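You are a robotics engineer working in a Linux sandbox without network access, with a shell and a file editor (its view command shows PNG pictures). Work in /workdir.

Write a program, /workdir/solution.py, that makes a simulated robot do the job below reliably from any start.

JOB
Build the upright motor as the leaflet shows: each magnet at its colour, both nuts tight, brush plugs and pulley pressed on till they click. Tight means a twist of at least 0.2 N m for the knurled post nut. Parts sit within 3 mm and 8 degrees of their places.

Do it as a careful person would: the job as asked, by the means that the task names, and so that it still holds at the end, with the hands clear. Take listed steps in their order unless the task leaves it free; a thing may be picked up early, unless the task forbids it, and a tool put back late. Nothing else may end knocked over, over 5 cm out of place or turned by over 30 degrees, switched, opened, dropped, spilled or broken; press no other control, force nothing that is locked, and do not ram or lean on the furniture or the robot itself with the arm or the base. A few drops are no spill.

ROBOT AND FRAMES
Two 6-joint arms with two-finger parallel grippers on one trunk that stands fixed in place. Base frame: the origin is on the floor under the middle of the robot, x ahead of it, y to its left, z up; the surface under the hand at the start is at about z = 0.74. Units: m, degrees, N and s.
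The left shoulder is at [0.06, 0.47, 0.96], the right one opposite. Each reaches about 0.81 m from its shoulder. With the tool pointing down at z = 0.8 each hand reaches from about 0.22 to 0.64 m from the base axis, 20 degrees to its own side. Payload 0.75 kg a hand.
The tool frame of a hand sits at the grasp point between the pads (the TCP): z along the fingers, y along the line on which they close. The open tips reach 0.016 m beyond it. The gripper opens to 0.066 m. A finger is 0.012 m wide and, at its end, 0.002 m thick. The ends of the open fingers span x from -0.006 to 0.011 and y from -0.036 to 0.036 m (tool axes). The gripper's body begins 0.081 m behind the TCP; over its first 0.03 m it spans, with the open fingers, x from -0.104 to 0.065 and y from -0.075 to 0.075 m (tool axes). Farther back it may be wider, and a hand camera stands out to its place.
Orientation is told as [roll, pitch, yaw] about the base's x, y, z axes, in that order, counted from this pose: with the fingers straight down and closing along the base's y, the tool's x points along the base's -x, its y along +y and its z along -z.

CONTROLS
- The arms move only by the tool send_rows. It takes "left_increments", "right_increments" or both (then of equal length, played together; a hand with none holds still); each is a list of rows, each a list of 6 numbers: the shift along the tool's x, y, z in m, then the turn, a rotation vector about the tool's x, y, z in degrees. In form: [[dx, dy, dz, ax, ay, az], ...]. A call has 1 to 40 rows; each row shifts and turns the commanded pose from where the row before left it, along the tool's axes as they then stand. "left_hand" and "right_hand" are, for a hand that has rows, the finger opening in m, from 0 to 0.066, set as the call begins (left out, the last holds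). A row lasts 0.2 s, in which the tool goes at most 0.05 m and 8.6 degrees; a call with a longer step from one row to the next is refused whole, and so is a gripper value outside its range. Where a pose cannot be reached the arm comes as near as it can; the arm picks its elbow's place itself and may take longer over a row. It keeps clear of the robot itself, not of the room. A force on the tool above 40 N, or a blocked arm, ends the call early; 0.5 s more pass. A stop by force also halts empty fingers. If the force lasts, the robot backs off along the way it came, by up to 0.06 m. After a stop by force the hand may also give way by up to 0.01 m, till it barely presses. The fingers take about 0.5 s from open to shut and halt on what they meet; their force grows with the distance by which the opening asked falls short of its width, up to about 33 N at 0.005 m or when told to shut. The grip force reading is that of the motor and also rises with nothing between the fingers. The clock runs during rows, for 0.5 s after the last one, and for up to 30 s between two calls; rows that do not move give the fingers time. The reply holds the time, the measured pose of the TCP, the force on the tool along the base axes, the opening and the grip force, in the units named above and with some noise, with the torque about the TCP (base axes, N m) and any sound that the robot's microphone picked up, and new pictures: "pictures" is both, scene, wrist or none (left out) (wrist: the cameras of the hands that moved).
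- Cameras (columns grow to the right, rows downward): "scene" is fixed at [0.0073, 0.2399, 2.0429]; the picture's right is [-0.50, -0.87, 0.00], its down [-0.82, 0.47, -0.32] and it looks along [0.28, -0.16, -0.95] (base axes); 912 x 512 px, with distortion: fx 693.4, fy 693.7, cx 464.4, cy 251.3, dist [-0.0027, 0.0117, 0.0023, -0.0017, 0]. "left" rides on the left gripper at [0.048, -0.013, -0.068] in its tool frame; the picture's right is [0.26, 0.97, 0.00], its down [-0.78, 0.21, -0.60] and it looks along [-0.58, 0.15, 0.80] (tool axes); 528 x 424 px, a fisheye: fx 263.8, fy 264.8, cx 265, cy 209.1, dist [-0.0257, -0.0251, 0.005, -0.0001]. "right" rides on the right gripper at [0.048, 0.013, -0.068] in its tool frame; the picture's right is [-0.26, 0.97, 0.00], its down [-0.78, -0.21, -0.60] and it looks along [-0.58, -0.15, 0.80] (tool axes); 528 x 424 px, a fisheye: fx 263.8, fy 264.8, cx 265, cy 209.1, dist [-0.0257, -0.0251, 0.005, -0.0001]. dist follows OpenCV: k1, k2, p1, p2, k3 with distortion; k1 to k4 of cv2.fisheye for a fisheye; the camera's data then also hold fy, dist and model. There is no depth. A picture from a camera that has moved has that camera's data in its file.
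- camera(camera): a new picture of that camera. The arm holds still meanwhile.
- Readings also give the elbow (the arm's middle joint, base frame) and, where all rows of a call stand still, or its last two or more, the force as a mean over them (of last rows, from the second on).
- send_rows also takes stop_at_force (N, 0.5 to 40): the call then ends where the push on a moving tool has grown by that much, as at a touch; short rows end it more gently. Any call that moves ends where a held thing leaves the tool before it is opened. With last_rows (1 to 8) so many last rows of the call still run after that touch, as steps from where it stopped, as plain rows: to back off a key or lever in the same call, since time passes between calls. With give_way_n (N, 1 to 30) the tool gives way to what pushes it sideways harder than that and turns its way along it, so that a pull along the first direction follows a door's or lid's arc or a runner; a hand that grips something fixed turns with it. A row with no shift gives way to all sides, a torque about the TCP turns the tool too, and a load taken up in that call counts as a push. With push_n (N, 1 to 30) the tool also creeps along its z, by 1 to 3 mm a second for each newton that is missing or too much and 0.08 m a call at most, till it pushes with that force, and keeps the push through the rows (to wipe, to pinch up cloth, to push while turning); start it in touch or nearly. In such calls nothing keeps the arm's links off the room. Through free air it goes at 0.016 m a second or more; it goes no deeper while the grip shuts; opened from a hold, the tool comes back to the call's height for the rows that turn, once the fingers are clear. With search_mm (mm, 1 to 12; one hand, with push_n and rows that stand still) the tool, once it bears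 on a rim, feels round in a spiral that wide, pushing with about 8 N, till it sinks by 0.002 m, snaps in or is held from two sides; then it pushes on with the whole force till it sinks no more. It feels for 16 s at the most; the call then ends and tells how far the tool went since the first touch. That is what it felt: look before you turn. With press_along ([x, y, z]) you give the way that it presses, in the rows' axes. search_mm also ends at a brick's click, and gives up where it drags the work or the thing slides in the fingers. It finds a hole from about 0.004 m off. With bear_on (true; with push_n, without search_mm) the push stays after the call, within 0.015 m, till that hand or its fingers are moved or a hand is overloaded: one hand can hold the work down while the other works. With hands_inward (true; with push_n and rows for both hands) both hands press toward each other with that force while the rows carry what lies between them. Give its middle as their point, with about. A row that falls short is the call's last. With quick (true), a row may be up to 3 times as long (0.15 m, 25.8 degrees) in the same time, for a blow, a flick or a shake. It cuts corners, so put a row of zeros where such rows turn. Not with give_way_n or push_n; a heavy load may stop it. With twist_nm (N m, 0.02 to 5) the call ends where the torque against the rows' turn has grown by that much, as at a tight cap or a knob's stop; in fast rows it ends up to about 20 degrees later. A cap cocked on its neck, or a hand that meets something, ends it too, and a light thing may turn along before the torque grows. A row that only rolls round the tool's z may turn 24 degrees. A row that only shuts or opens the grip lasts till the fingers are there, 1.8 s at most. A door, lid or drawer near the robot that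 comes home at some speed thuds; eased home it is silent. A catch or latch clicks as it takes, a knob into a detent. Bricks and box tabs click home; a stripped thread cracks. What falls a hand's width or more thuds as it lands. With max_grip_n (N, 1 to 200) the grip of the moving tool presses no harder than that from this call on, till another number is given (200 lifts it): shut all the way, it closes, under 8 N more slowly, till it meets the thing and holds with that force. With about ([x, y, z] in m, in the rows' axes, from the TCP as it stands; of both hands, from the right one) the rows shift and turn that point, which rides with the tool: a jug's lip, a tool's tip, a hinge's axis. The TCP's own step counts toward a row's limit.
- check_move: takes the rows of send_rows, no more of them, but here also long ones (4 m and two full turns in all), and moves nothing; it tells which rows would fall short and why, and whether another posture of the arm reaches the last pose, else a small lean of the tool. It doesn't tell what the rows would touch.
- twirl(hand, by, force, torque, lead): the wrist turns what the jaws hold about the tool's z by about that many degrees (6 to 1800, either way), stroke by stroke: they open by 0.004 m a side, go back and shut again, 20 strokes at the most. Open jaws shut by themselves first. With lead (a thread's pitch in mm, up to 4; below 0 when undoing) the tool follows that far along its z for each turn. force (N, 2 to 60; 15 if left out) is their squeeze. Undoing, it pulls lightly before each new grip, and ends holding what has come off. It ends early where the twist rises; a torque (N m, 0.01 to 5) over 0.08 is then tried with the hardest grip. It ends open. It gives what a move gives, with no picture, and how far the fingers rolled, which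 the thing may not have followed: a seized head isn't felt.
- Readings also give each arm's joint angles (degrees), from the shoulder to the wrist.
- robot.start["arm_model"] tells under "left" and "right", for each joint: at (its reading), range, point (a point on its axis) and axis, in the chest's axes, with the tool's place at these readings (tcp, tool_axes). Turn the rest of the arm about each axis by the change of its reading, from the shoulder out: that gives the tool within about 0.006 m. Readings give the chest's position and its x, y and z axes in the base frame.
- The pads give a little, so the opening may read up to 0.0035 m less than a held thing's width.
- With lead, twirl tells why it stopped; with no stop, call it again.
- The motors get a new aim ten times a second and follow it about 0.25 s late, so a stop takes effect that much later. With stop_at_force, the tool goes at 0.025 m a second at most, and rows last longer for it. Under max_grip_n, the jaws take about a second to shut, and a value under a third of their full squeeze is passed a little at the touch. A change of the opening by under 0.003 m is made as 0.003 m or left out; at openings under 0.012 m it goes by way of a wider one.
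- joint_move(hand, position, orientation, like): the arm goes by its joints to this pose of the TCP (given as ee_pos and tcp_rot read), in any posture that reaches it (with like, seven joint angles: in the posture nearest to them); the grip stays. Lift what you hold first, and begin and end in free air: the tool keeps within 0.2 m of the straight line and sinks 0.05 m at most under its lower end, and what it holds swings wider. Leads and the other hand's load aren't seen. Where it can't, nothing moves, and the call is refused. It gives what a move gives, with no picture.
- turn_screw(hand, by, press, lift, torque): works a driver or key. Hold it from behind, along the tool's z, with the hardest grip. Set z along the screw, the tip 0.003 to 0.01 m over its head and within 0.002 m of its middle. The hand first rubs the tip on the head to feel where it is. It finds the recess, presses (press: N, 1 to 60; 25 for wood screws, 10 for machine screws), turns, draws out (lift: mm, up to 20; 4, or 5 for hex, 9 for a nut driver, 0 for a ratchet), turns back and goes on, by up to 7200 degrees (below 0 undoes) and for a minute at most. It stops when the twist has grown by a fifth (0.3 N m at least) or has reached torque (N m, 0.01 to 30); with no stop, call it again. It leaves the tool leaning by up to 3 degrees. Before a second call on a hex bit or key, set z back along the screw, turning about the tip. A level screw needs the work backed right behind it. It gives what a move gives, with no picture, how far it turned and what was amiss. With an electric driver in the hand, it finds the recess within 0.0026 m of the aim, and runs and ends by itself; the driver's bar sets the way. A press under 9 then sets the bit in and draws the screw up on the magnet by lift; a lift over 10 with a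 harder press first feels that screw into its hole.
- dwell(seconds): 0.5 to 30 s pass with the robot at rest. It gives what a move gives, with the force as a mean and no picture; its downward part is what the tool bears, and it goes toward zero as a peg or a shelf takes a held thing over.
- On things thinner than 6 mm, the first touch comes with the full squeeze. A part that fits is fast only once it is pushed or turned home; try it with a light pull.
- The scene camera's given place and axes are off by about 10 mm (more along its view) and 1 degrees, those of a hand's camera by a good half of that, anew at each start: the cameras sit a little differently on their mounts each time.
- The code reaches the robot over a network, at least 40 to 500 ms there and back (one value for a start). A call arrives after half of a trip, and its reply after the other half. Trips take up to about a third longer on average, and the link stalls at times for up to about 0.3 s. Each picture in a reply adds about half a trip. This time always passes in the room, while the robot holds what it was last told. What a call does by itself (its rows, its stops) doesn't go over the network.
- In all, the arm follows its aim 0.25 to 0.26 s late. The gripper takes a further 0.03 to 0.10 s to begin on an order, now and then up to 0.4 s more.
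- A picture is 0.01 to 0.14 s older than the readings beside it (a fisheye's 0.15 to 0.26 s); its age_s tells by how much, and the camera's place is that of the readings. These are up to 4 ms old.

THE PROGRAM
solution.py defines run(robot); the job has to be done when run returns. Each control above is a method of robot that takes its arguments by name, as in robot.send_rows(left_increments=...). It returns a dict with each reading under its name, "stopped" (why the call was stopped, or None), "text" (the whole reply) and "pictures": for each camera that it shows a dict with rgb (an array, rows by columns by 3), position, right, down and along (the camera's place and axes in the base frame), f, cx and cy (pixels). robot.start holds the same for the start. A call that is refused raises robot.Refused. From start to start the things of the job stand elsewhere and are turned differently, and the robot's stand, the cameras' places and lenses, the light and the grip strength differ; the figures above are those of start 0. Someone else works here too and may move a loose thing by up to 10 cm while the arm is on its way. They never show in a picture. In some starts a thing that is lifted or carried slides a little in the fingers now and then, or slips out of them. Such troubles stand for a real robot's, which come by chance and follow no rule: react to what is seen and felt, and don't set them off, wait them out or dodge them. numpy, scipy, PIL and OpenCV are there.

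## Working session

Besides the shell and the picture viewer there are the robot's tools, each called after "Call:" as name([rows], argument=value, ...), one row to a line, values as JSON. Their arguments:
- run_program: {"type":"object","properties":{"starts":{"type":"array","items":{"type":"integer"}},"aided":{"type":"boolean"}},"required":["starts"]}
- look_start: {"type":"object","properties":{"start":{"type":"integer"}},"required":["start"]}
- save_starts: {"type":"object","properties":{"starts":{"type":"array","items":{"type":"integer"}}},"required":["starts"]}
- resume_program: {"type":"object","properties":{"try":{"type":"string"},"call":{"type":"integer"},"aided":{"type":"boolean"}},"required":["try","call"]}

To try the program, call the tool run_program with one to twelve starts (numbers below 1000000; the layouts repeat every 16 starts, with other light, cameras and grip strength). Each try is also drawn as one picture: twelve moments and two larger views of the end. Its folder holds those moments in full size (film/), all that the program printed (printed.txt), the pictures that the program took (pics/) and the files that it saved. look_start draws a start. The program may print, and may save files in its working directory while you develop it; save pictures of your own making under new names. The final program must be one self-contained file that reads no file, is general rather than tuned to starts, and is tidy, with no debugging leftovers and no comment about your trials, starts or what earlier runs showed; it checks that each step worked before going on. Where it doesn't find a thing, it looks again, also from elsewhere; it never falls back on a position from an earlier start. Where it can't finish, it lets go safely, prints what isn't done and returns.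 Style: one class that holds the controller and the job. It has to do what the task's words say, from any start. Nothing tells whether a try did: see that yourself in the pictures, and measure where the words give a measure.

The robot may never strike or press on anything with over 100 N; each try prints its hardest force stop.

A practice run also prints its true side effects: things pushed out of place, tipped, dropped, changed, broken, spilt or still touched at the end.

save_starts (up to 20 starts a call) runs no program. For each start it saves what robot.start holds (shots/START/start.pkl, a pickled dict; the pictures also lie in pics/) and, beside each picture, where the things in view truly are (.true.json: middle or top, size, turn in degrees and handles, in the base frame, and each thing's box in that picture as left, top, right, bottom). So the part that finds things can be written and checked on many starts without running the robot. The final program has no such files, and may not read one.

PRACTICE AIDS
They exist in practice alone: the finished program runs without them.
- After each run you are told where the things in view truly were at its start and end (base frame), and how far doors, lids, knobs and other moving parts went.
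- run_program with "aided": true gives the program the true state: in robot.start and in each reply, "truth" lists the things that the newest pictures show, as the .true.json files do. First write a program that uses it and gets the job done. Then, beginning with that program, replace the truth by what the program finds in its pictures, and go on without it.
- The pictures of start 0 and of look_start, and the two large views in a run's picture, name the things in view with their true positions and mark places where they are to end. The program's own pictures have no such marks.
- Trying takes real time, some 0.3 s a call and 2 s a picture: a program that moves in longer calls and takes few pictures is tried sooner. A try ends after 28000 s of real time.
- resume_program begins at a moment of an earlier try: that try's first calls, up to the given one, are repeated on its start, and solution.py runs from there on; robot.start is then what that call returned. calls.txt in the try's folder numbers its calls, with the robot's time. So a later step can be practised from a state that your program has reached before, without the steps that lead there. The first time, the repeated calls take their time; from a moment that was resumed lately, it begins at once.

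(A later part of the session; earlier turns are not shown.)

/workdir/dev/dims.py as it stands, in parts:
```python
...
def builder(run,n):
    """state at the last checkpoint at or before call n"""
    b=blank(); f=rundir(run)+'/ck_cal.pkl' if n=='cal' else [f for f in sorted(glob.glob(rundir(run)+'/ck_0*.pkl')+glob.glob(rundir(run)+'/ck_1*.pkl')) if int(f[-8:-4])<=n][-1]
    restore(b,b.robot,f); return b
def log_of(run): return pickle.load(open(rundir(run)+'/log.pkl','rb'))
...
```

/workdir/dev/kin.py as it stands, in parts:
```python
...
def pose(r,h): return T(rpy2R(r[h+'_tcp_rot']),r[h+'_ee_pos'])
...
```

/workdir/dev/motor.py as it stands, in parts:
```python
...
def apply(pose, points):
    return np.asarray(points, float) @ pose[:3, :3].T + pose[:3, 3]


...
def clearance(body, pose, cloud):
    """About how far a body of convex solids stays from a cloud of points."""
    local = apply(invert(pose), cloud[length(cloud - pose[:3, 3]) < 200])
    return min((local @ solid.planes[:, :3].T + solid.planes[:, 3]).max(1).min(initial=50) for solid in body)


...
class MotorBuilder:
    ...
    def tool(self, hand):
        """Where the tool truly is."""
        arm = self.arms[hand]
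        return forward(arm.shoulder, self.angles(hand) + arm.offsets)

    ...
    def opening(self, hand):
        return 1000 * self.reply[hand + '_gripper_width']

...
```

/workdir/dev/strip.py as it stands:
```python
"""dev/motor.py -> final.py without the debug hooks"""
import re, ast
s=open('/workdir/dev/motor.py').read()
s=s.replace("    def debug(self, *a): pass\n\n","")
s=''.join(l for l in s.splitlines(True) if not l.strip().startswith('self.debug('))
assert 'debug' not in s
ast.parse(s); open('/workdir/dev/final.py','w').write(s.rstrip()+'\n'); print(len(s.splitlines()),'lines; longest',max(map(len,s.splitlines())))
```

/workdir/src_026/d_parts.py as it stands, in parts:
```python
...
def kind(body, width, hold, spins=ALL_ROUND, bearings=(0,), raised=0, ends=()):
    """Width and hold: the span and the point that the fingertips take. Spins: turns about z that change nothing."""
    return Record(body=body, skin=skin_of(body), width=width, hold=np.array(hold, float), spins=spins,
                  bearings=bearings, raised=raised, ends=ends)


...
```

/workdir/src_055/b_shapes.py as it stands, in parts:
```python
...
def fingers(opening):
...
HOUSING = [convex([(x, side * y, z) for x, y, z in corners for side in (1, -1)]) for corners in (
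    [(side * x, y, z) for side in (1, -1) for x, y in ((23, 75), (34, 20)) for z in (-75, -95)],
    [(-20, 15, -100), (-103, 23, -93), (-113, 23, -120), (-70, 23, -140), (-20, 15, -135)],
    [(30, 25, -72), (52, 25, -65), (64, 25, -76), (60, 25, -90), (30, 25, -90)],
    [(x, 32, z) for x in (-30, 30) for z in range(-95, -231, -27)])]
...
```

View /workdir/v/a.png

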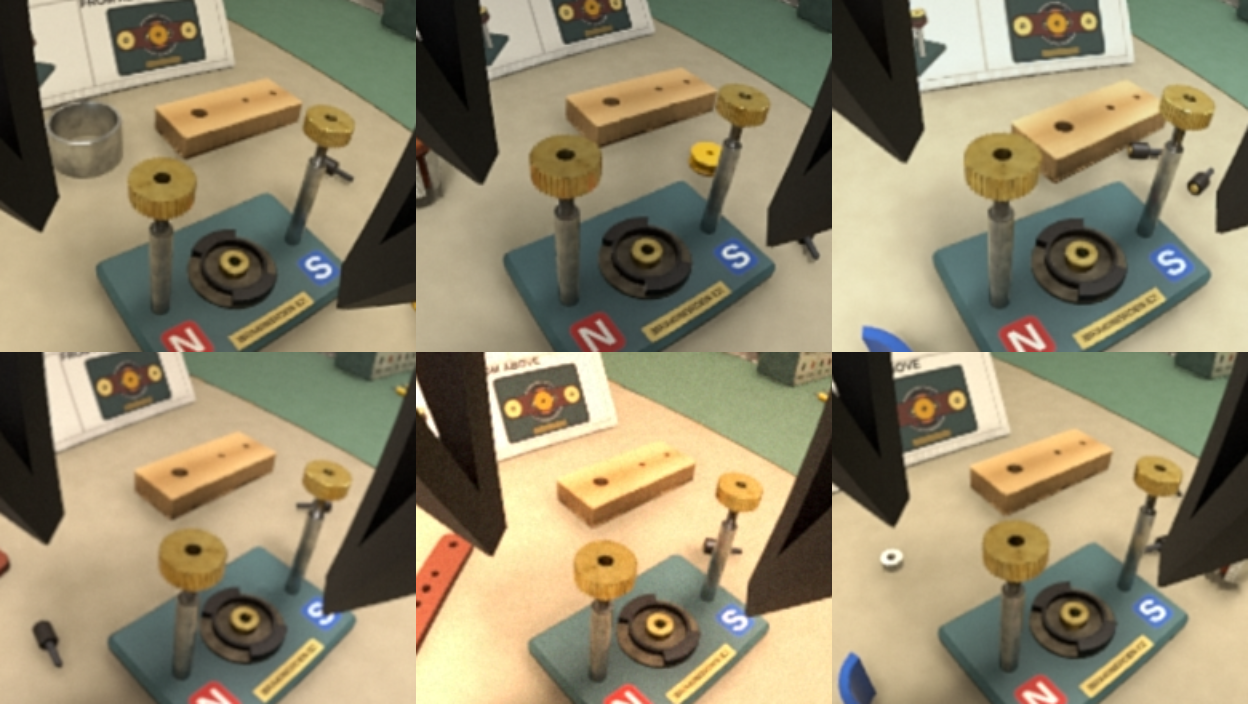

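```bash
cd /workdir && cat > dev/tmp_a.py <<'EOF'
from dims import *
L=log_of('060_start3'); b=builder('060_start3',89); A=b.parts['armature']; cloud=apply(A.pose,A.kind.skin)
print('armature',A.pose[:3,3],'nut',b.parts['left nut'].pose[:3,3])
for n in range(86,104):
    r=L[n]['r']; b.reply=r; T=b.tool('left')
    seen=[t['centre'] for t in r.get('truth',[]) if 'armature' in t['name']] if r.get('pictures') else '-'
    print(n,r['time_s'],T[:3,3].round(),'z',T[:3,2].round(2),'jaws',round(clearance(fingers(b.opening('left')),T,cloud),1),'housing',round(clearance(HOUSING,T,cloud),1),'w',b.opening('left'),len(L[n]['kw'].get('left_increments',[])),seen)
EOF
./py dev/tmp_a.py; grep -n "^HOUSING\|^def fingers" -A7 src/b_shapes.py | head -40; ls runs/060_start3/pics | grep png | sed -n 28,44p | tr '\n' ' '
```

```text
armature [436.26 264.73 739.75] nut [484.54 230.05 752.23]
86 299.7 [490. 233. 779.] z [ 0.15  0.49 -0.86] jaws 20.5 housing 31.8 w 23.2 4 -
87 301.9 [490. 233. 771.] z [ 0.15  0.49 -0.86] jaws 18.2 housing 24.6 w 23.2 7 -
88 303.7 [487. 235. 765.] z [ 0.14  0.5  -0.85] jaws 2.6 housing 20.0 w 50.2 4 -
89 306.3 [485. 238. 789.] z [ 0.13  0.51 -0.85] jaws 4.4 housing 40.7 w 50.2 9 -
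90 308.8 [484. 238. 883.] z [ 0.11  0.52 -0.85] jaws 30.5 housing 50.0 w 50.2 8 -
91 317.8 [481. 238. 902.] z [-0.39 -0.48 -0.79] jaws 50.0 housing 50.0 w 65.9 40 -
92 321.0 [494. 240. 819.] z [-0.36 -0.61 -0.71] jaws 11.6 housing 50.0 w 65.9 12 -
93 322.0 [494. 240. 819.] z [-0.36 -0.61 -0.71] jaws 11.4 housing 50.0 w 65.9 1 [[0.427, 0.267, 0.789]]
94 324.5 [478. 246. 788.] z [-0.37 -0.61 -0.7 ] jaws 3.5 housing 43.2 w 29.0 6 -
95 327.0 [476. 249. 787.] z [-0.38 -0.6  -0.71] jaws 1.2 housing 44.3 w 29.0 9 -
96 329.7 [477. 250. 787.] z [-0.37 -0.6  -0.71] jaws 1.2 housing 44.3 w 29.0 9 -
97 332.2 [479. 249. 787.] z [-0.37 -0.6  -0.71] jaws 3.2 housing 44.9 w 29.0 9 -
98 333.2 [479. 249. 787.] z [-0.37 -0.6  -0.71] jaws 3.3 housing 45.0 w 29.0 1 [[0.427, 0.267, 0.789]]
99 335.7 [482. 248. 767.] z [-0.34 -0.61 -0.71] jaws 2.0 housing 29.7 w 29.0 7 -
100 338.3 [479. 249. 764.] z [-0.35 -0.61 -0.71] jaws -0.8 housing 27.2 w 29.0 9 -
101 340.1 [479. 249. 764.] z [-0.35 -0.61 -0.71] jaws 0.7 housing 27.3 w 23.400000000000002 4 -
102 342.4 [477. 249. 783.] z [-0.36 -0.61 -0.7 ] jaws 2.8 housing 40.6 w 23.400000000000002 7 -
103 343.4 [477. 249. 783.] z [-0.36 -0.61 -0.7 ] jaws 2.8 housing 40.8 w 23.400000000000002 1 [[0.368, 0.3, 0.758]]
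159:def fingers(opening):
160-    body = []
161-    for side, solids in FINGERS.items():
162-        offset = np.array([0, side * opening / 2, 0])
163-        for solid in solids:
164-            planes = solid.planes.copy()
165-            planes[:, 3] -= planes[:, :3] @ offset
166-            body.append(Record(planes=planes, skin=solid.skin + offset, corners=[], vivid=False,
--
171:HOUSING = [convex([(x, side * y, z) for x, y, z in corners for side in (1, -1)]) for corners in (
172-    [(side * x, y, z) for side in (1, -1) for x, y in ((23, 75), (34, 20)) for z in (-75, -95)],
173-    [(-20, 15, -100), (-103, 23, -93), (-113, 23, -120), (-70, 23, -140), (-20, 15, -135)],
174-    [(30, 25, -72), (52, 25, -65), (64, 25, -76), (60, 25, -90), (30, 25, -90)],
175-    [(x, 32, z) for x in (-30, 30) for z in range(-95, -231, -27)])]
176:HOUSING_CORNERS = skin_of(HOUSING)
177-
178-PLATE_TOP, POST_Y, POST_TOP, STUD_TOP = 14.0, 46.0, 74.5, 92.0
179-FOOT_FACE = [prism(7, 5, 10, half=(45.1, 65.1), step=3, weight=0.4),
180-             prism(0, 14, 14.1, at=(-37.05, 0), half=(4.7, 26.2), edges='top', step=2),
181-             prism(25.1, 14, 14.4, edges='top'),
182-             *[prism(5.9, 14, 14.1, at=(-25.05, y), half=(10.9, 10.9), edges='top', step=2) for y in (45.4, -45.4)]]
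183-FOOT = [*FOOT_FACE,
079_left.png 083_left.png 093_left.png 095_left.png 097_left.png 100_left.png 104_left.png 106_left.png 110_left.png 113_left.png 122_left.png 127_left.png 133_left.png 138_left.png 140_left.png 147_left.png 151_left.png 
```

```bash
cd /workdir; cp -r src src_061 && ./build && ./py dev/strip.py && cp dev/final.py solution.py && diff dev/final_055.py solution.py
```

```text
1882 lines; longest 125
550c550
< MAGNET_CHORD = 13.4
---
> MAGNET_CHORD, KNURL_MIDDLE = 13.4, 8.25
1421a1422,1436
>     def check_way_round(self, hand, view):
>         """Makes sure that a held nut has its boss on the side where it seemed to be from afar."""
>         nut, others, pose, reverse = self.arms[hand].held, self.scenery(), self.carried(hand), upside_down(2 * KNURL_MIDDLE)
> 
>         def evidence(guess):
>             start = search(view, NUT.body, [guess], lattice((2, 2, 2), (1, 1, 1)), 1.0, others)[0]
>             found = best_fit([view], NUT.body, [guess, start], [1.5, 1.5, 1.5, 3, 3, 0.01], others,
>                              frame=pose @ shift(z=KNURL_MIDDLE), prior=guess)
>             return found.seen * (found.support - 0.4)
> 
>         if evidence(pose @ reverse) > max(evidence(pose), 15) + 5:
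>             nut.grip, home = reverse @ nut.grip, nut.home @ reverse
>             nut.home = shift(z=self.table - apply(home, NUT.skin)[:, 2].min()) @ home
>             raise RuntimeError(f'the {nut.name} was taken the wrong way round')
> 
1430a1446,1447
>         if part.kind is NUT:
>             self.check_way_round(hand, view)
1776a1794,1805
>     def start_thread(self, hand):
>         """Gives a nut its first turn under a light push, for until it is on its thread it would rise with the arm."""
>         arm = self.arms[hand]
>         upward = max(arm.command[2, 3] - self.reading(hand)[2, 3] - 2.5, 0)
>         q = joints(arm.shoulder, shift(z=-upward) @ arm.command)
>         self.send(hand, [q])
>         self.squeeze(hand, 0, max_grip_n=9)
>         self.send(hand, [self.loaded(hand, q, FINGERTIP, 3)])
>         stopped = self.roll(hand, 280, 14, twist_nm=0.06)
>         self.send(hand, [np.r_[q[:5], self.aims(hand)[5]]], rest=0)
>         return stopped
> 
1779c1808
<         arm, signs = self.arms[hand], 0
---
>         signs = 0
1787,1791c1816,1820
<             upward = arm.command[2, 3] - self.reading(hand)[2, 3] - 2.5
<             if gap > NUT.proud - 1 and upward > 0:  # a nut that is not yet on its thread would rise with the arm
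<                 self.send(hand, [joints(arm.shoulder, shift(z=-upward) @ arm.command)])
<             grip, step, twist = (9, 14, 0.06) if gap > 2.8 else (24, 9, 0.08)
<             stopped = self.roll(hand, 280, step, wait=7, opening=0, max_grip_n=grip, twist_nm=twist)
---
>             if gap > NUT.proud - 1:
>                 stopped = self.start_thread(hand)
>             else:
>                 grip, step, twist = (9, 14, 0.06) if gap > 2.8 else (24, 9, 0.08)
>                 stopped = self.roll(hand, 280, step, wait=7, opening=0, max_grip_n=grip, twist_nm=twist)
```

Call:
run_program(starts=[318,319,320,321,322,323,324,325,326,327,331,333], aided=false)

```text
start 318: the program ran to its end; ended at 1426 s after 520 calls; force stops 0; side effects: none; picture: runs/061_start318/film.png
truly, at the start (base frame, m): steel yoke ring middle [0.307, 0.088, 0.756], turned 74.0 degrees; red magnet middle [0.418, 0.125, 0.759], turned 68.0 degrees; blue magnet middle [0.382, 0.036, 0.759], turned -123.0 degrees; copper armature middle [0.526, -0.023, 0.789], turned -37.0 degrees; white thrust collar middle [0.335, -0.189, 0.744], turned 72.0 degrees; brown bearing bridge middle [0.553, 0.091, 0.744], turned 136.0 degrees; knurled post nut middle [0.25, -0.129, 0.746], turned 21.0 degrees; knurled post nut middle [0.31, -0.308, 0.746], turned -162.0 degrees; black brush plug middle [0.542, -0.154, 0.761], turned 87.0 degrees; black brush plug middle [0.479, -0.171, 0.746], turned 69.0 degrees; yellow drive pulley middle [0.398, -0.284, 0.746], turned -41.0 degrees; motor foot middle [0.4, -0.09, 0.786], turned -90.0 degrees; blue mailer right inner wall middle [0.377, 0.236, 0.741], turned to 0.0 degrees (shut 90.0, open 0.0); blue mailer right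 wall top middle [0.377, 0.27, 0.741], turned to 0.0 degrees (shut 90.0, open 0.0); blue mailer right outer wall middle [0.377, 0.305, 0.741], turned to 0.0 degrees (shut 90.0, open 0.0); blue mailer right front ear middle [0.285, 0.313, 0.741], turned to -0.0 degrees (shut 90.0, open 0.0)
truly, at the end (base frame, m): steel yoke ring middle [0.399, -0.09, 0.77], turned 74.0 degrees; red magnet middle [0.399, -0.071, 0.776], turned 90.0 degrees; blue magnet middle [0.398, -0.109, 0.776], turned -89.0 degrees; copper armature middle [0.399, -0.09, 0.804], turned 9.0 degrees; brown bearing bridge middle [0.399, -0.09, 0.819], turned 90.0 degrees; knurled post nut middle [0.399, -0.044, 0.829], turned 1.0 degrees; knurled post nut middle [0.399, -0.136, 0.829], turned -159.0 degrees; black brush plug middle [0.399, -0.105, 0.822], turned 146.0 degrees; black brush plug middle [0.399, -0.076, 0.822], turned -80.0 degrees; yellow drive pulley middle [0.399, -0.09, 0.846], turned -27.0 degrees; blue mailer front wall middle [0.284, 0.445, 0.741], turned to 0.0 degrees (shut 90.0, open 0.0); blue mailer middle [0.377, 0.445, 0.741], turned -90.0 degrees; blue mailer right front ear middle [0.285, 0.313, 0.741], turned to -0.0 degrees (shut 90.0, open 0.0); blue mailer right outer wall middle [0.377, 0.305, 0.741], turned to 0.0 degrees (shut 90.0, open 0.0); blue mailer left front ear middle [0.285, 0.577, 0.741], turned to -0.0 degrees (shut 90.0, open 0.0); blue mailer right wall top middle [0.377, 0.27, 0.741], turned to 0.0 degrees (shut 90.0, open 0.0)
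truly, parts that move: blue mailer right inner wall turns from 90 (shut) to 0 (open) degrees: 0 at the start, 0 to 0 on the way, 0 at the end; blue mailer right wall top turns from 90 (shut) to 0 (open) degrees: 0 at the start, 0 to 0 on the way, 0 at the end; blue mailer right outer wall turns from 90 (shut) to 0 (open) degrees: 0 at the start, 0 to 0 on the way, 0 at the end; blue mailer right front ear turns from 90 (shut) to 0 (open) degrees: -0 at the start, -0 to -0 on the way, -0 at the end; blue mailer front wall turns from 90 (shut) to 0 (open) degrees: 0 at the start, 0 to 0 on the way, 0 at the end; blue mailer left front ear turns from 90 (shut) to 0 (open) degrees: -0 at the start, -0 to -0 on the way, -0 at the end; blue mailer right back ear turns from 90 (shut) to 0 (open) degrees: 0 at the start, 0 to 0 on the way, 0 at the end; blue mailer right lid wing turns from 90 (shut) to 0 (open) degrees: 0 at the start, 0 to 0 on the way, 0 at the end
The motor is built.

start 319: the program ran to its end; ended at 1576 s after 606 calls; force stops 0; side effects: none; picture: runs/061_start319/film.png
truly, at the start (base frame, m): steel yoke ring middle [0.464, 0.195, 0.756], turned -67.0 degrees; red magnet middle [0.441, 0.276, 0.759], turned 73.0 degrees; blue magnet middle [0.303, 0.107, 0.759], turned -97.0 degrees; copper armature middle [0.498, -0.129, 0.789], turned 131.0 degrees; white thrust collar middle [0.388, 0.289, 0.744], turned -5.0 degrees; brown bearing bridge middle [0.534, 0.179, 0.744], turned -88.0 degrees; knurled post nut middle [0.3, -0.019, 0.746], turned 62.0 degrees; knurled post nut middle [0.321, -0.11, 0.746], turned -96.0 degrees; black brush plug middle [0.571, 0.082, 0.746], turned 94.0 degrees; black brush plug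 middle [0.521, -0.036, 0.746], turned -20.0 degrees; yellow drive pulley middle [0.449, -0.063, 0.746], turned -48.0 degrees; blue mailer right inner wall middle [0.427, 0.386, 0.741], turned to 0.0 degrees (shut 90.0, open 0.0); blue mailer right wall top middle [0.427, 0.42, 0.741], turned to 0.0 degrees (shut 90.0, open 0.0); blue mailer right outer wall middle [0.427, 0.455, 0.741], turned to 0.0 degrees (shut 90.0, open 0.0); motor foot middle [0.45, 0.06, 0.786], turned -90.0 degrees; blue mailer right back ear middle [0.519, 0.463, 0.741], turned to 0.0 degrees (shut 90.0, open 0.0)
truly, at the end (base frame, m): steel yoke ring middle [0.445, 0.06, 0.77], turned -107.0 degrees; red magnet middle [0.448, 0.079, 0.776], turned 84.0 degrees; blue magnet middle [0.445, 0.041, 0.776], turned -90.0 degrees; copper armature middle [0.446, 0.06, 0.804], turned 128.0 degrees; brown bearing bridge middle [0.446, 0.06, 0.819], turned -93.0 degrees; knurled post nut middle [0.444, 0.014, 0.829], turned 67.0 degrees; knurled post nut middle [0.448, 0.106, 0.829], turned -79.0 degrees; black brush plug middle [0.445, 0.045, 0.822], turned 73.0 degrees; black brush plug middle [0.447, 0.074, 0.822], turned -79.0 degrees; yellow drive pulley middle [0.446, 0.06, 0.846], turned -80.0 degrees; blue mailer right inner wall middle [0.427, 0.386, 0.741], turned to 0.0 degrees (shut 90.0, open 0.0); yellow panel plug middle [0.59, -0.502, 0.746], turned -90.0 degrees; blue mailer right lid wing middle [0.612, 0.475, 0.741], turned to 0.0 degrees (shut 90.0, open 0.0)
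truly, parts that move: blue mailer right inner wall turns from 90 (shut) to 0 (open) degrees: 0 at the start, 0 to 0 on the way, 0 at the end; blue mailer right wall top turns from 90 (shut) to 0 (open) degrees: 0 at the start, 0 to 0 on the way, 0 at the end; blue mailer right outer wall turns from 90 (shut) to 0 (open) degrees: 0 at the start, 0 to 0 on the way, 0 at the end; blue mailer right back ear turns from 90 (shut) to 0 (open) degrees: 0 at the start, 0 to 0 on the way, 0 at the end; blue mailer right front ear turns from 90 (shut) to 0 (open) degrees: -0 at the start, -0 to -0 on the way, -0 at the end; blue mailer front wall turns from 90 (shut) to 0 (open) degrees: 0 at the start, 0 to 0 on the way, 0 at the end; blue mailer right lid wing turns from 90 (shut) to 0 (open) degrees: 0 at the start, 0 to 0 on the way, 0 at the end; blue mailer back wall turns from 90 (shut) to 0 (open) degrees: -0 at the start, -0 to -0 on the way, -0 at the end
collar: the collar is not where it was
The motor is built.

start 320: the program ran to its end; ended at 1344 s after 527 calls; force stops 0; side effects: none; picture: runs/061_start320/film.png
truly, at the start (base frame, m): steel yoke ring middle [0.431, 0.235, 0.756], turned 164.0 degrees; red magnet middle [0.285, 0.132, 0.759], turned 174.0 degrees; blue magnet middle [0.29, 0.217, 0.759], turned -110.0 degrees; copper armature middle [0.4, -0.154, 0.789], turned 65.0 degrees; white thrust collar middle [0.383, -0.101, 0.744], turned -161.0 degrees; brown bearing bridge middle [0.582, 0.254, 0.744], turned -86.0 degrees; knurled post nut middle [0.24, -0.024, 0.746], turned -50.0 degrees; knurled post nut middle [0.289, -0.122, 0.746], turned 43.0 degrees; black brush plug middle [0.552, 0.074, 0.746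], turned 16.0 degrees; black brush plug middle [0.405, -0.055, 0.746], turned 123.0 degrees; yellow drive pulley middle [0.454, -0.107, 0.746], turned -49.0 degrees; motor foot middle [0.4, 0.06, 0.786], turned -90.0 degrees; drilled parts block middle [0.535, -0.04, 0.751], turned -90.0 degrees; blue mailer right inner wall middle [0.377, 0.386, 0.741], turned to 0.0 degrees (shut 90.0, open 0.0); blue mailer right wall top middle [0.377, 0.42, 0.741], turned to 0.0 degrees (shut 90.0, open 0.0); blue mailer right outer wall middle [0.377, 0.455, 0.741], turned to 0.0 degrees (shut 90.0, open 0.0)
truly, at the end (base frame, m): steel yoke ring middle [0.398, 0.06, 0.77], turned 117.0 degrees; red magnet middle [0.4, 0.079, 0.776], turned 84.0 degrees; blue magnet middle [0.398, 0.04, 0.776], turned -87.0 degrees; copper armature middle [0.398, 0.06, 0.804], turned 47.0 degrees; brown bearing bridge middle [0.398, 0.061, 0.819], turned -91.0 degrees; knurled post nut middle [0.399, 0.106, 0.829], turned -73.0 degrees; knurled post nut middle [0.396, 0.014, 0.829], turned 98.0 degrees; black brush plug middle [0.397, 0.046, 0.822], turned 88.0 degrees; black brush plug middle [0.398, 0.075, 0.822], turned -91.0 degrees; yellow drive pulley middle [0.398, 0.06, 0.846], turned 24.0 degrees; blue mailer right front ear middle [0.285, 0.463, 0.741], turned to -0.0 degrees (shut 90.0, open 0.0); blue mailer right wall top middle [0.377, 0.42, 0.741], turned to 0.0 degrees (shut 90.0, open 0.0); blue mailer right inner wall middle [0.377, 0.386, 0.741], turned to 0.0 degrees (shut 90.0, open 0.0); blue mailer right outer wall middle [0.377, 0.455, 0.741], turned to 0.0 degrees (shut 90.0, open 0.0); blue mailer right back ear middle [0.469, 0.463, 0.741], turned to 0.0 degrees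 (shut 90.0, open 0.0); blue mailer front wall middle [0.284, 0.595, 0.741], turned to 0.0 degrees (shut 90.0, open 0.0)
truly, parts that move: blue mailer right inner wall turns from 90 (shut) to 0 (open) degrees: 0 at the start, 0 to 0 on the way, 0 at the end; blue mailer right wall top turns from 90 (shut) to 0 (open) degrees: 0 at the start, 0 to 0 on the way, 0 at the end; blue mailer right outer wall turns from 90 (shut) to 0 (open) degrees: 0 at the start, 0 to 0 on the way, 0 at the end; blue mailer right front ear turns from 90 (shut) to 0 (open) degrees: -0 at the start, -0 to -0 on the way, -0 at the end; blue mailer right back ear turns from 90 (shut) to 0 (open) degrees: 0 at the start, 0 to 0 on the way, 0 at the end; blue mailer right lid wing turns from 90 (shut) to 0 (open) degrees: 0 at the start, 0 to 0 on the way, 0 at the end; blue mailer front wall turns from 90 (shut) to 0 (open) degrees: 0 at the start, 0 to 0 on the way, 0 at the end
ring: the ring is not where it was
The motor is built.

start 321: the program ran to its end; ended at 2044 s after 801 calls; force stops 0; side effects: none; picture: runs/061_start321/film.png
truly, at the start (base frame, m): steel yoke ring middle [0.581, 0.231, 0.756], turned 121.0 degrees; red magnet middle [0.427, 0.123, 0.759], turned -6.0 degrees; blue magnet middle [0.359, 0.124, 0.759], turned -163.0 degrees; copper armature middle [0.626, 0.102, 0.789], turned 138.0 degrees; white thrust collar middle [0.402, -0.092, 0.744], turned 176.0 degrees; brown bearing bridge middle [0.342, 0.006, 0.744], turned -86.0 degrees; knurled post nut middle [0.345, -0.098, 0.746], turned 29.0 degrees; knurled post nut middle [0.385, -0.148, 0.746], turned -160.0 degrees; black brush plug middle [0.605, -0.185, 0.746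], turned -48.0 degrees; black brush plug middle [0.459, -0.093, 0.746], turned 155.0 degrees; yellow drive pulley middle [0.556, -0.091, 0.746], turned -134.0 degrees; motor foot middle [0.5, 0.01, 0.786], turned -90.0 degrees; drilled parts block middle [0.635, -0.09, 0.751], turned -90.0 degrees
truly, at the end (base frame, m): steel yoke ring middle [0.511, 0.007, 0.77], turned 107.0 degrees; red magnet middle [0.506, 0.024, 0.776], turned 108.0 degrees; blue magnet middle [0.517, -0.01, 0.776], turned -72.0 degrees; copper armature middle [0.512, 0.007, 0.804], turned 110.0 degrees; brown bearing bridge middle [0.512, 0.007, 0.819], turned -71.0 degrees; knurled post nut middle [0.497, 0.05, 0.829], turned 134.0 degrees; knurled post nut middle [0.526, -0.037, 0.829], turned -99.0 degrees; black brush plug middle [0.517, -0.007, 0.822], turned 125.0 degrees; black brush plug middle [0.508, 0.021, 0.822], turned -101.0 degrees; yellow drive pulley middle [0.512, 0.007, 0.846], turned -131.0 degrees; blue mailer right front ear middle [0.385, 0.413, 0.741], turned to -0.0 degrees (shut 90.0, open 0.0); blue mailer front wall middle [0.384, 0.545, 0.741], turned to 0.0 degrees (shut 90.0, open 0.0); blue mailer right outer wall middle [0.477, 0.405, 0.741], turned to 0.0 degrees (shut 90.0, open 0.0); blue mailer right wall top middle [0.477, 0.37, 0.741], turned to 0.0 degrees (shut 90.0, open 0.0); blue mailer right inner wall middle [0.477, 0.336, 0.741], turned to 0.0 degrees (shut 90.0, open 0.0); blue mailer middle [0.477, 0.545, 0.741], turned -90.0 degrees
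truly, parts that move: blue mailer right front ear turns from 90 (shut) to 0 (open) degrees: -0 at the start, -0 to -0 on the way, -0 at the end; blue mailer right wall top turns from 90 (shut) to 0 (open) degrees: 0 at the start, 0 to 0 on the way, 0 at the end; blue mailer right outer wall turns from 90 (shut) to 0 (open) degrees: 0 at the start, 0 to 0 on the way, 0 at the end; blue mailer right inner wall turns from 90 (shut) to 0 (open) degrees: 0 at the start, 0 to 0 on the way, 0 at the end; blue mailer front wall turns from 90 (shut) to 0 (open) degrees: 0 at the start, 0 to 0 on the way, 0 at the end; blue mailer right back ear turns from 90 (shut) to 0 (open) degrees: 0 at the start, 0 to 0 on the way, 0 at the end; blue mailer right lid wing turns from 90 (shut) to 0 (open) degrees: 0 at the start, 0 to 0 on the way, 0 at the end
left nut: the left nut is not on its seat
right nut: the motor foot is not where it was
The motor is built.

start 322: the program ran to its end; ended at 1346 s after 559 calls; force stops 0; side effects: none; picture: runs/061_start322/film.png
truly, at the start (base frame, m): steel yoke ring middle [0.55, 0.205, 0.756], turned -104.0 degrees; red magnet middle [0.357, 0.3, 0.759], turned 123.0 degrees; blue magnet middle [0.364, 0.117, 0.759], turned -16.0 degrees; copper armature middle [0.424, -0.112, 0.789], turned -26.0 degrees; white thrust collar middle [0.36, 0.066, 0.744], turned -133.0 degrees; brown bearing bridge middle [0.466, 0.306, 0.744], turned -100.0 degrees; knurled post nut middle [0.305, -0.003, 0.746], turned 36.0 degrees; knurled post nut middle [0.435, -0.026, 0.746], turned 57.0 degrees; black brush plug middle [0.555, 0.101, 0.746], turned 16.0 degrees; black brush plug middle [0.551, -0.062, 0.746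], turned 14.0 degrees; yellow drive pulley middle [0.489, -0.112, 0.746], turned 71.0 degrees; blue mailer right inner wall middle [0.427, 0.436, 0.741], turned to 0.0 degrees (shut 90.0, open 0.0); motor foot middle [0.45, 0.11, 0.786], turned -90.0 degrees; blue mailer right wall top middle [0.427, 0.47, 0.741], turned to 0.0 degrees (shut 90.0, open 0.0); blue mailer right outer wall middle [0.427, 0.505, 0.741], turned to 0.0 degrees (shut 90.0, open 0.0); blue mailer right front ear middle [0.335, 0.513, 0.741], turned to -0.0 degrees (shut 90.0, open 0.0)
truly, at the end (base frame, m): steel yoke ring middle [0.448, 0.11, 0.77], turned -135.0 degrees; red magnet middle [0.448, 0.129, 0.776], turned 86.0 degrees; blue magnet middle [0.448, 0.09, 0.776], turned -90.0 degrees; copper armature middle [0.448, 0.11, 0.804], turned -72.0 degrees; brown bearing bridge middle [0.448, 0.11, 0.819], turned -91.0 degrees; knurled post nut middle [0.448, 0.156, 0.829], turned 44.0 degrees; knurled post nut middle [0.447, 0.064, 0.829], turned 63.0 degrees; black brush plug middle [0.448, 0.124, 0.822], turned -119.0 degrees; black brush plug middle [0.447, 0.095, 0.822], turned -106.0 degrees; yellow drive pulley middle [0.448, 0.11, 0.846], turned 99.0 degrees; blue mailer right front ear middle [0.335, 0.513, 0.741], turned to -0.0 degrees (shut 90.0, open 0.0); blue mailer right inner wall middle [0.427, 0.436, 0.741], turned to 0.0 degrees (shut 90.0, open 0.0); blue mailer right wall top middle [0.427, 0.47, 0.741], turned to 0.0 degrees (shut 90.0, open 0.0); blue mailer right outer wall middle [0.427, 0.505, 0.741], turned to 0.0 degrees (shut 90.0, open 0.0); blue mailer front wall middle [0.334, 0.645, 0.741], turned to 0.0 degrees (shut 90.0, open 0.0); blue mailer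 right back ear middle [0.519, 0.513, 0.741], turned to 0.0 degrees (shut 90.0, open 0.0)
truly, parts that move: blue mailer right inner wall turns from 90 (shut) to 0 (open) degrees: 0 at the start, 0 to 0 on the way, 0 at the end; blue mailer right wall top turns from 90 (shut) to 0 (open) degrees: 0 at the start, 0 to 0 on the way, 0 at the end; blue mailer right outer wall turns from 90 (shut) to 0 (open) degrees: 0 at the start, 0 to 0 on the way, 0 at the end; blue mailer right front ear turns from 90 (shut) to 0 (open) degrees: -0 at the start, -0 to -0 on the way, -0 at the end; blue mailer front wall turns from 90 (shut) to 0 (open) degrees: 0 at the start, 0 to 0 on the way, 0 at the end; blue mailer right back ear turns from 90 (shut) to 0 (open) degrees: 0 at the start, 0 to 0 on the way, 0 at the end; blue mailer right lid wing turns from 90 (shut) to 0 (open) degrees: 0 at the start, 0 to 0 on the way, 0 at the end
The motor is built.

start 323: the program ran to its end; ended at 1626 s after 626 calls; force stops 0; side effects: none; picture: runs/061_start323/film.png
truly, at the start (base frame, m): steel yoke ring middle [0.33, 0.095, 0.756], turned 107.0 degrees; red magnet middle [0.369, 0.251, 0.759], turned -68.0 degrees; blue magnet middle [0.432, 0.161, 0.759], turned -71.0 degrees; copper armature middle [0.426, 0.267, 0.789], turned -91.0 degrees; white thrust collar middle [0.32, 0.011, 0.744], turned -51.0 degrees; brown bearing bridge middle [0.568, 0.236, 0.744], turned -121.0 degrees; knurled post nut middle [0.388, -0.074, 0.746], turned 125.0 degrees; knurled post nut middle [0.337, -0.056, 0.746], turned -14.0 degrees; black brush plug middle [0.512, -0.05, 0.746], turned 151.0 degrees; black brush plug middle [0.47, -0.067, 0.746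], turned -77.0 degrees; yellow drive pulley middle [0.339, -0.154, 0.746], turned -6.0 degrees; motor foot middle [0.45, 0.06, 0.786], turned -90.0 degrees; drilled parts block middle [0.552, -0.028, 0.751], turned -82.0 degrees; blue mailer right inner wall middle [0.427, 0.386, 0.741], turned to 0.0 degrees (shut 90.0, open 0.0); blue mailer right wall top middle [0.427, 0.42, 0.741], turned to 0.0 degrees (shut 90.0, open 0.0); blue mailer right front ear middle [0.335, 0.463, 0.741], turned to -0.0 degrees (shut 90.0, open 0.0)
truly, at the end (base frame, m): steel yoke ring middle [0.446, 0.059, 0.77], turned 104.0 degrees; red magnet middle [0.447, 0.079, 0.776], turned 85.0 degrees; blue magnet middle [0.445, 0.04, 0.776], turned -92.0 degrees; copper armature middle [0.446, 0.059, 0.804], turned -139.0 degrees; brown bearing bridge middle [0.447, 0.06, 0.819], turned 87.0 degrees; knurled post nut middle [0.449, 0.105, 0.829], turned 131.0 degrees; knurled post nut middle [0.444, 0.013, 0.829], turned -10.0 degrees; black brush plug middle [0.447, 0.074, 0.822], turned -138.0 degrees; black brush plug middle [0.446, 0.045, 0.822], turned 72.0 degrees; yellow drive pulley middle [0.446, 0.059, 0.846], turned -158.0 degrees; blue mailer right front ear middle [0.335, 0.463, 0.741], turned to -0.0 degrees (shut 90.0, open 0.0); blue mailer right wall top middle [0.427, 0.42, 0.741], turned to 0.0 degrees (shut 90.0, open 0.0); blue mailer right inner wall middle [0.427, 0.386, 0.741], turned to 0.0 degrees (shut 90.0, open 0.0); blue mailer right outer wall middle [0.427, 0.455, 0.741], turned to 0.0 degrees (shut 90.0, open 0.0); blue mailer front wall middle [0.334, 0.595, 0.741], turned to 0.0 degrees (shut 90.0, open 0.0); blue mailer middle [0.427, 0.595, 0.741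], turned -90.0 degrees
truly, parts that move: blue mailer right inner wall turns from 90 (shut) to 0 (open) degrees: 0 at the start, 0 to 0 on the way, 0 at the end; blue mailer right wall top turns from 90 (shut) to 0 (open) degrees: 0 at the start, 0 to 0 on the way, 0 at the end; blue mailer right front ear turns from 90 (shut) to 0 (open) degrees: -0 at the start, -0 to -0 on the way, -0 at the end; blue mailer right outer wall turns from 90 (shut) to 0 (open) degrees: 0 at the start, 0 to 0 on the way, 0 at the end; blue mailer front wall turns from 90 (shut) to 0 (open) degrees: 0 at the start, 0 to 0 on the way, 0 at the end; blue mailer right back ear turns from 90 (shut) to 0 (open) degrees: 0 at the start, 0 to 0 on the way, 0 at the end; blue mailer right lid wing turns from 90 (shut) to 0 (open) degrees: 0 at the start, 0 to 0 on the way, 0 at the end
bridge: the bridge is not between the fingers any more
left nut: the left nut is not where it was
The motor is built.

start 324: the program ran to its end; ended at 1582 s after 556 calls; force stops 0; side effects: none; picture: runs/061_start324/film.png
truly, at the start (base frame, m): steel yoke ring middle [0.342, 0.388, 0.756], turned 135.0 degrees; red magnet middle [0.299, 0.183, 0.759], turned -119.0 degrees; blue magnet middle [0.353, 0.193, 0.759], turned -15.0 degrees; copper armature middle [0.557, 0.293, 0.789], turned 120.0 degrees; white thrust collar middle [0.563, 0.118, 0.744], turned 3.0 degrees; brown bearing bridge middle [0.448, 0.234, 0.744], turned -172.0 degrees; knurled post nut middle [0.303, 0.067, 0.746], turned 91.0 degrees; knurled post nut middle [0.381, -0.017, 0.746], turned 111.0 degrees; black brush plug middle [0.512, -0.035, 0.746], turned -60.0 degrees; black brush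 plug middle [0.529, 0.071, 0.746], turned 76.0 degrees; yellow drive pulley middle [0.391, -0.082, 0.746], turned 170.0 degrees; blue mailer right inner wall middle [0.427, 0.436, 0.741], turned to 0.0 degrees (shut 90.0, open 0.0); motor foot middle [0.45, 0.11, 0.786], turned -90.0 degrees; blue mailer right wall top middle [0.427, 0.47, 0.741], turned to 0.0 degrees (shut 90.0, open 0.0); blue mailer right outer wall middle [0.427, 0.505, 0.741], turned to 0.0 degrees (shut 90.0, open 0.0); blue mailer right front ear middle [0.335, 0.513, 0.741], turned to -0.0 degrees (shut 90.0, open 0.0)
truly, at the end (base frame, m): steel yoke ring middle [0.448, 0.11, 0.77], turned 92.0 degrees; red magnet middle [0.448, 0.13, 0.776], turned 88.0 degrees; blue magnet middle [0.448, 0.091, 0.776], turned -90.0 degrees; copper armature middle [0.448, 0.11, 0.804], turned 41.0 degrees; brown bearing bridge middle [0.448, 0.11, 0.819], turned 89.0 degrees; knurled post nut middle [0.447, 0.064, 0.829], turned 105.0 degrees; knurled post nut middle [0.449, 0.156, 0.829], turned 116.0 degrees; black brush plug middle [0.448, 0.095, 0.822], turned 102.0 degrees; black brush plug middle [0.448, 0.124, 0.822], turned -131.0 degrees; yellow drive pulley middle [0.448, 0.11, 0.846], turned 151.0 degrees; blue mailer right front ear middle [0.335, 0.513, 0.741], turned to -0.0 degrees (shut 90.0, open 0.0); blue mailer right inner wall middle [0.427, 0.436, 0.741], turned to 0.0 degrees (shut 90.0, open 0.0); blue mailer right wall top middle [0.427, 0.47, 0.741], turned to 0.0 degrees (shut 90.0, open 0.0); blue mailer right outer wall middle [0.427, 0.505, 0.741], turned to 0.0 degrees (shut 90.0, open 0.0); blue mailer front wall middle [0.334, 0.645, 0.741], turned to 0.0 degrees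 (shut 90.0, open 0.0); blue mailer right back ear middle [0.519, 0.513, 0.741], turned to 0.0 degrees (shut 90.0, open 0.0)
truly, parts that move: blue mailer right inner wall turns from 90 (shut) to 0 (open) degrees: 0 at the start, 0 to 0 on the way, 0 at the end; blue mailer right wall top turns from 90 (shut) to 0 (open) degrees: 0 at the start, 0 to 0 on the way, 0 at the end; blue mailer right outer wall turns from 90 (shut) to 0 (open) degrees: 0 at the start, 0 to 0 on the way, 0 at the end; blue mailer right front ear turns from 90 (shut) to 0 (open) degrees: -0 at the start, -0 to -0 on the way, -0 at the end; blue mailer front wall turns from 90 (shut) to 0 (open) degrees: 0 at the start, 0 to 0 on the way, 0 at the end; blue mailer right back ear turns from 90 (shut) to 0 (open) degrees: 0 at the start, 0 to 0 on the way, 0 at the end; blue mailer right lid wing turns from 90 (shut) to 0 (open) degrees: 0 at the start, 0 to 0 on the way, 0 at the end
bridge: the bridge is not where it was
The motor is built.

start 325: the program ran to its end; ended at 1322 s after 536 calls; force stops 0; side effects: none; picture: runs/061_start325/film.png
truly, at the start (base frame, m): steel yoke ring middle [0.315, 0.086, 0.756], turned -136.0 degrees; red magnet middle [0.4, 0.181, 0.759], turned 157.0 degrees; blue magnet middle [0.31, 0.249, 0.759], turned 80.0 degrees; copper armature middle [0.52, 0.176, 0.789], turned -31.0 degrees; white thrust collar middle [0.394, -0.099, 0.744], turned 106.0 degrees; brown bearing bridge middle [0.489, 0.278, 0.744], turned -129.0 degrees; knurled post nut middle [0.31, -0.062, 0.746], turned 48.0 degrees; knurled post nut middle [0.493, -0.061, 0.746], turned -22.0 degrees; black brush plug middle [0.466, -0.117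, 0.746], turned -9.0 degrees; black brush plug middle [0.515, -0.149, 0.746], turned -168.0 degrees; yellow drive pulley middle [0.404, -0.147, 0.746], turned -28.0 degrees; motor foot middle [0.45, 0.06, 0.786], turned -90.0 degrees; blue mailer right inner wall middle [0.427, 0.386, 0.741], turned to 0.0 degrees (shut 90.0, open 0.0); drilled parts block middle [0.585, -0.04, 0.751], turned -90.0 degrees; blue mailer right wall top middle [0.427, 0.42, 0.741], turned to 0.0 degrees (shut 90.0, open 0.0); blue mailer right front ear middle [0.335, 0.463, 0.741], turned to -0.0 degrees (shut 90.0, open 0.0)
truly, at the end (base frame, m): steel yoke ring middle [0.444, 0.06, 0.77], turned -137.0 degrees; red magnet middle [0.445, 0.079, 0.776], turned 87.0 degrees; blue magnet middle [0.444, 0.04, 0.776], turned -91.0 degrees; copper armature middle [0.445, 0.059, 0.804], turned -95.0 degrees; brown bearing bridge middle [0.445, 0.059, 0.819], turned 86.0 degrees; knurled post nut middle [0.448, 0.105, 0.829], turned 68.0 degrees; knurled post nut middle [0.442, 0.013, 0.829], turned -34.0 degrees; black brush plug middle [0.444, 0.045, 0.822], turned -95.0 degrees; black brush plug middle [0.446, 0.073, 0.822], turned -81.0 degrees; yellow drive pulley middle [0.445, 0.059, 0.846], turned -121.0 degrees; blue mailer right front ear middle [0.335, 0.463, 0.741], turned to -0.0 degrees (shut 90.0, open 0.0); blue mailer right wall top middle [0.427, 0.42, 0.741], turned to 0.0 degrees (shut 90.0, open 0.0); blue mailer right inner wall middle [0.427, 0.386, 0.741], turned to 0.0 degrees (shut 90.0, open 0.0); blue mailer right outer wall middle [0.427, 0.455, 0.741], turned to 0.0 degrees (shut 90.0, open 0.0); blue mailer front wall middle [0.334, 0.595, 0.741], turned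 to 0.0 degrees (shut 90.0, open 0.0); blue mailer middle [0.427, 0.595, 0.741], turned -90.0 degrees
truly, parts that move: blue mailer right inner wall turns from 90 (shut) to 0 (open) degrees: 0 at the start, 0 to 0 on the way, 0 at the end; blue mailer right wall top turns from 90 (shut) to 0 (open) degrees: 0 at the start, 0 to 0 on the way, 0 at the end; blue mailer right front ear turns from 90 (shut) to 0 (open) degrees: -0 at the start, -0 to -0 on the way, -0 at the end; blue mailer right outer wall turns from 90 (shut) to 0 (open) degrees: 0 at the start, 0 to 0 on the way, 0 at the end; blue mailer front wall turns from 90 (shut) to 0 (open) degrees: 0 at the start, 0 to 0 on the way, 0 at the end; blue mailer right back ear turns from 90 (shut) to 0 (open) degrees: 0 at the start, 0 to 0 on the way, 0 at the end; blue mailer right lid wing turns from 90 (shut) to 0 (open) degrees: 0 at the start, 0 to 0 on the way, 0 at the end
The motor is built.

start 326: the program ran to its end; ended at 1426 s after 559 calls; force stops 0; side effects: none; picture: runs/061_start326/film.png
truly, at the start (base frame, m): steel yoke ring middle [0.375, 0.202, 0.756], turned 168.0 degrees; red magnet middle [0.296, 0.258, 0.759], turned 122.0 degrees; blue magnet middle [0.421, 0.132, 0.759], turned 69.0 degrees; copper armature middle [0.36, -0.117, 0.789], turned 151.0 degrees; white thrust collar middle [0.515, 0.066, 0.744], turned -172.0 degrees; brown bearing bridge middle [0.523, 0.164, 0.744], turned -3.0 degrees; knurled post nut middle [0.245, 0.004, 0.746], turned -140.0 degrees; knurled post nut middle [0.284, -0.075, 0.746], turned -77.0 degrees; black brush plug middle [0.413, -0.095, 0.746], turned 73.0 degrees; black brush plug middle [0.453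, -0.175, 0.746], turned 152.0 degrees; yellow drive pulley middle [0.38, -0.207, 0.746], turned -143.0 degrees; motor foot middle [0.4, 0.01, 0.786], turned -90.0 degrees; blue mailer right inner wall middle [0.377, 0.336, 0.741], turned to 0.0 degrees (shut 90.0, open 0.0); drilled parts block middle [0.535, -0.09, 0.751], turned -90.0 degrees; blue mailer right wall top middle [0.377, 0.37, 0.741], turned to 0.0 degrees (shut 90.0, open 0.0); blue mailer right outer wall middle [0.377, 0.405, 0.741], turned to 0.0 degrees (shut 90.0, open 0.0)
truly, at the end (base frame, m): steel yoke ring middle [0.399, 0.008, 0.77], turned 137.0 degrees; red magnet middle [0.4, 0.026, 0.776], turned 86.0 degrees; blue magnet middle [0.399, -0.012, 0.776], turned -92.0 degrees; copper armature middle [0.4, 0.008, 0.804], turned 175.0 degrees; brown bearing bridge middle [0.4, 0.007, 0.819], turned -92.0 degrees; knurled post nut middle [0.397, -0.038, 0.829], turned -133.0 degrees; knurled post nut middle [0.402, 0.054, 0.829], turned -89.0 degrees; black brush plug middle [0.399, -0.007, 0.822], turned -80.0 degrees; black brush plug middle [0.4, 0.022, 0.822], turned -93.0 degrees; yellow drive pulley middle [0.4, 0.008, 0.846], turned -60.0 degrees; blue mailer right front ear middle [0.285, 0.413, 0.741], turned to -0.0 degrees (shut 90.0, open 0.0); blue mailer right outer wall middle [0.377, 0.405, 0.741], turned to 0.0 degrees (shut 90.0, open 0.0); blue mailer right wall top middle [0.377, 0.37, 0.741], turned to 0.0 degrees (shut 90.0, open 0.0); blue mailer right inner wall middle [0.377, 0.336, 0.741], turned to 0.0 degrees (shut 90.0, open 0.0); blue mailer front wall middle [0.284, 0.545, 0.741], turned to 0.0 degrees (shut 90.0, open 0.0); blue mailer middle [0.377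, 0.545, 0.741], turned -90.0 degrees
truly, parts that move: blue mailer right inner wall turns from 90 (shut) to 0 (open) degrees: 0 at the start, 0 to 0 on the way, 0 at the end; blue mailer right wall top turns from 90 (shut) to 0 (open) degrees: 0 at the start, 0 to 0 on the way, 0 at the end; blue mailer right outer wall turns from 90 (shut) to 0 (open) degrees: 0 at the start, 0 to 0 on the way, 0 at the end; blue mailer right front ear turns from 90 (shut) to 0 (open) degrees: -0 at the start, -0 to -0 on the way, -0 at the end; blue mailer front wall turns from 90 (shut) to 0 (open) degrees: 0 at the start, 0 to 0 on the way, 0 at the end; blue mailer right back ear turns from 90 (shut) to 0 (open) degrees: 0 at the start, 0 to 0 on the way, 0 at the end; blue mailer right lid wing turns from 90 (shut) to 0 (open) degrees: 0 at the start, 0 to 0 on the way, 0 at the end
ring: the ring is not where it was
The motor is built.

start 327: the program ran to its end; ended at 1406 s after 550 calls; force stops 0; side effects: none; picture: runs/061_start327/film.png
truly, at the start (base frame, m): steel yoke ring middle [0.29, -0.111, 0.756], turned -84.0 degrees; red magnet middle [0.34, 0.04, 0.759], turned 112.0 degrees; blue magnet middle [0.307, 0.086, 0.759], turned 60.0 degrees; copper armature middle [0.567, -0.31, 0.789], turned -177.0 degrees; white thrust collar middle [0.585, -0.041, 0.744], turned -95.0 degrees; brown bearing bridge middle [0.493, 0.092, 0.744], turned -93.0 degrees; knurled post nut middle [0.368, -0.209, 0.746], turned -73.0 degrees; knurled post nut middle [0.286, -0.245, 0.746], turned 156.0 degrees; black brush plug middle [0.568, -0.084, 0.746], turned -121.0 degrees; black brush plug middle [0.444, -0.195, 0.746], turned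 -99.0 degrees; yellow drive pulley middle [0.384, -0.293, 0.746], turned -133.0 degrees; motor foot middle [0.4, -0.09, 0.786], turned -90.0 degrees; drilled parts block middle [0.535, -0.19, 0.751], turned -90.0 degrees; blue mailer right inner wall middle [0.377, 0.236, 0.741], turned to 0.0 degrees (shut 90.0, open 0.0); blue mailer right wall top middle [0.377, 0.27, 0.741], turned to 0.0 degrees (shut 90.0, open 0.0); blue mailer right outer wall middle [0.377, 0.305, 0.741], turned to 0.0 degrees (shut 90.0, open 0.0)
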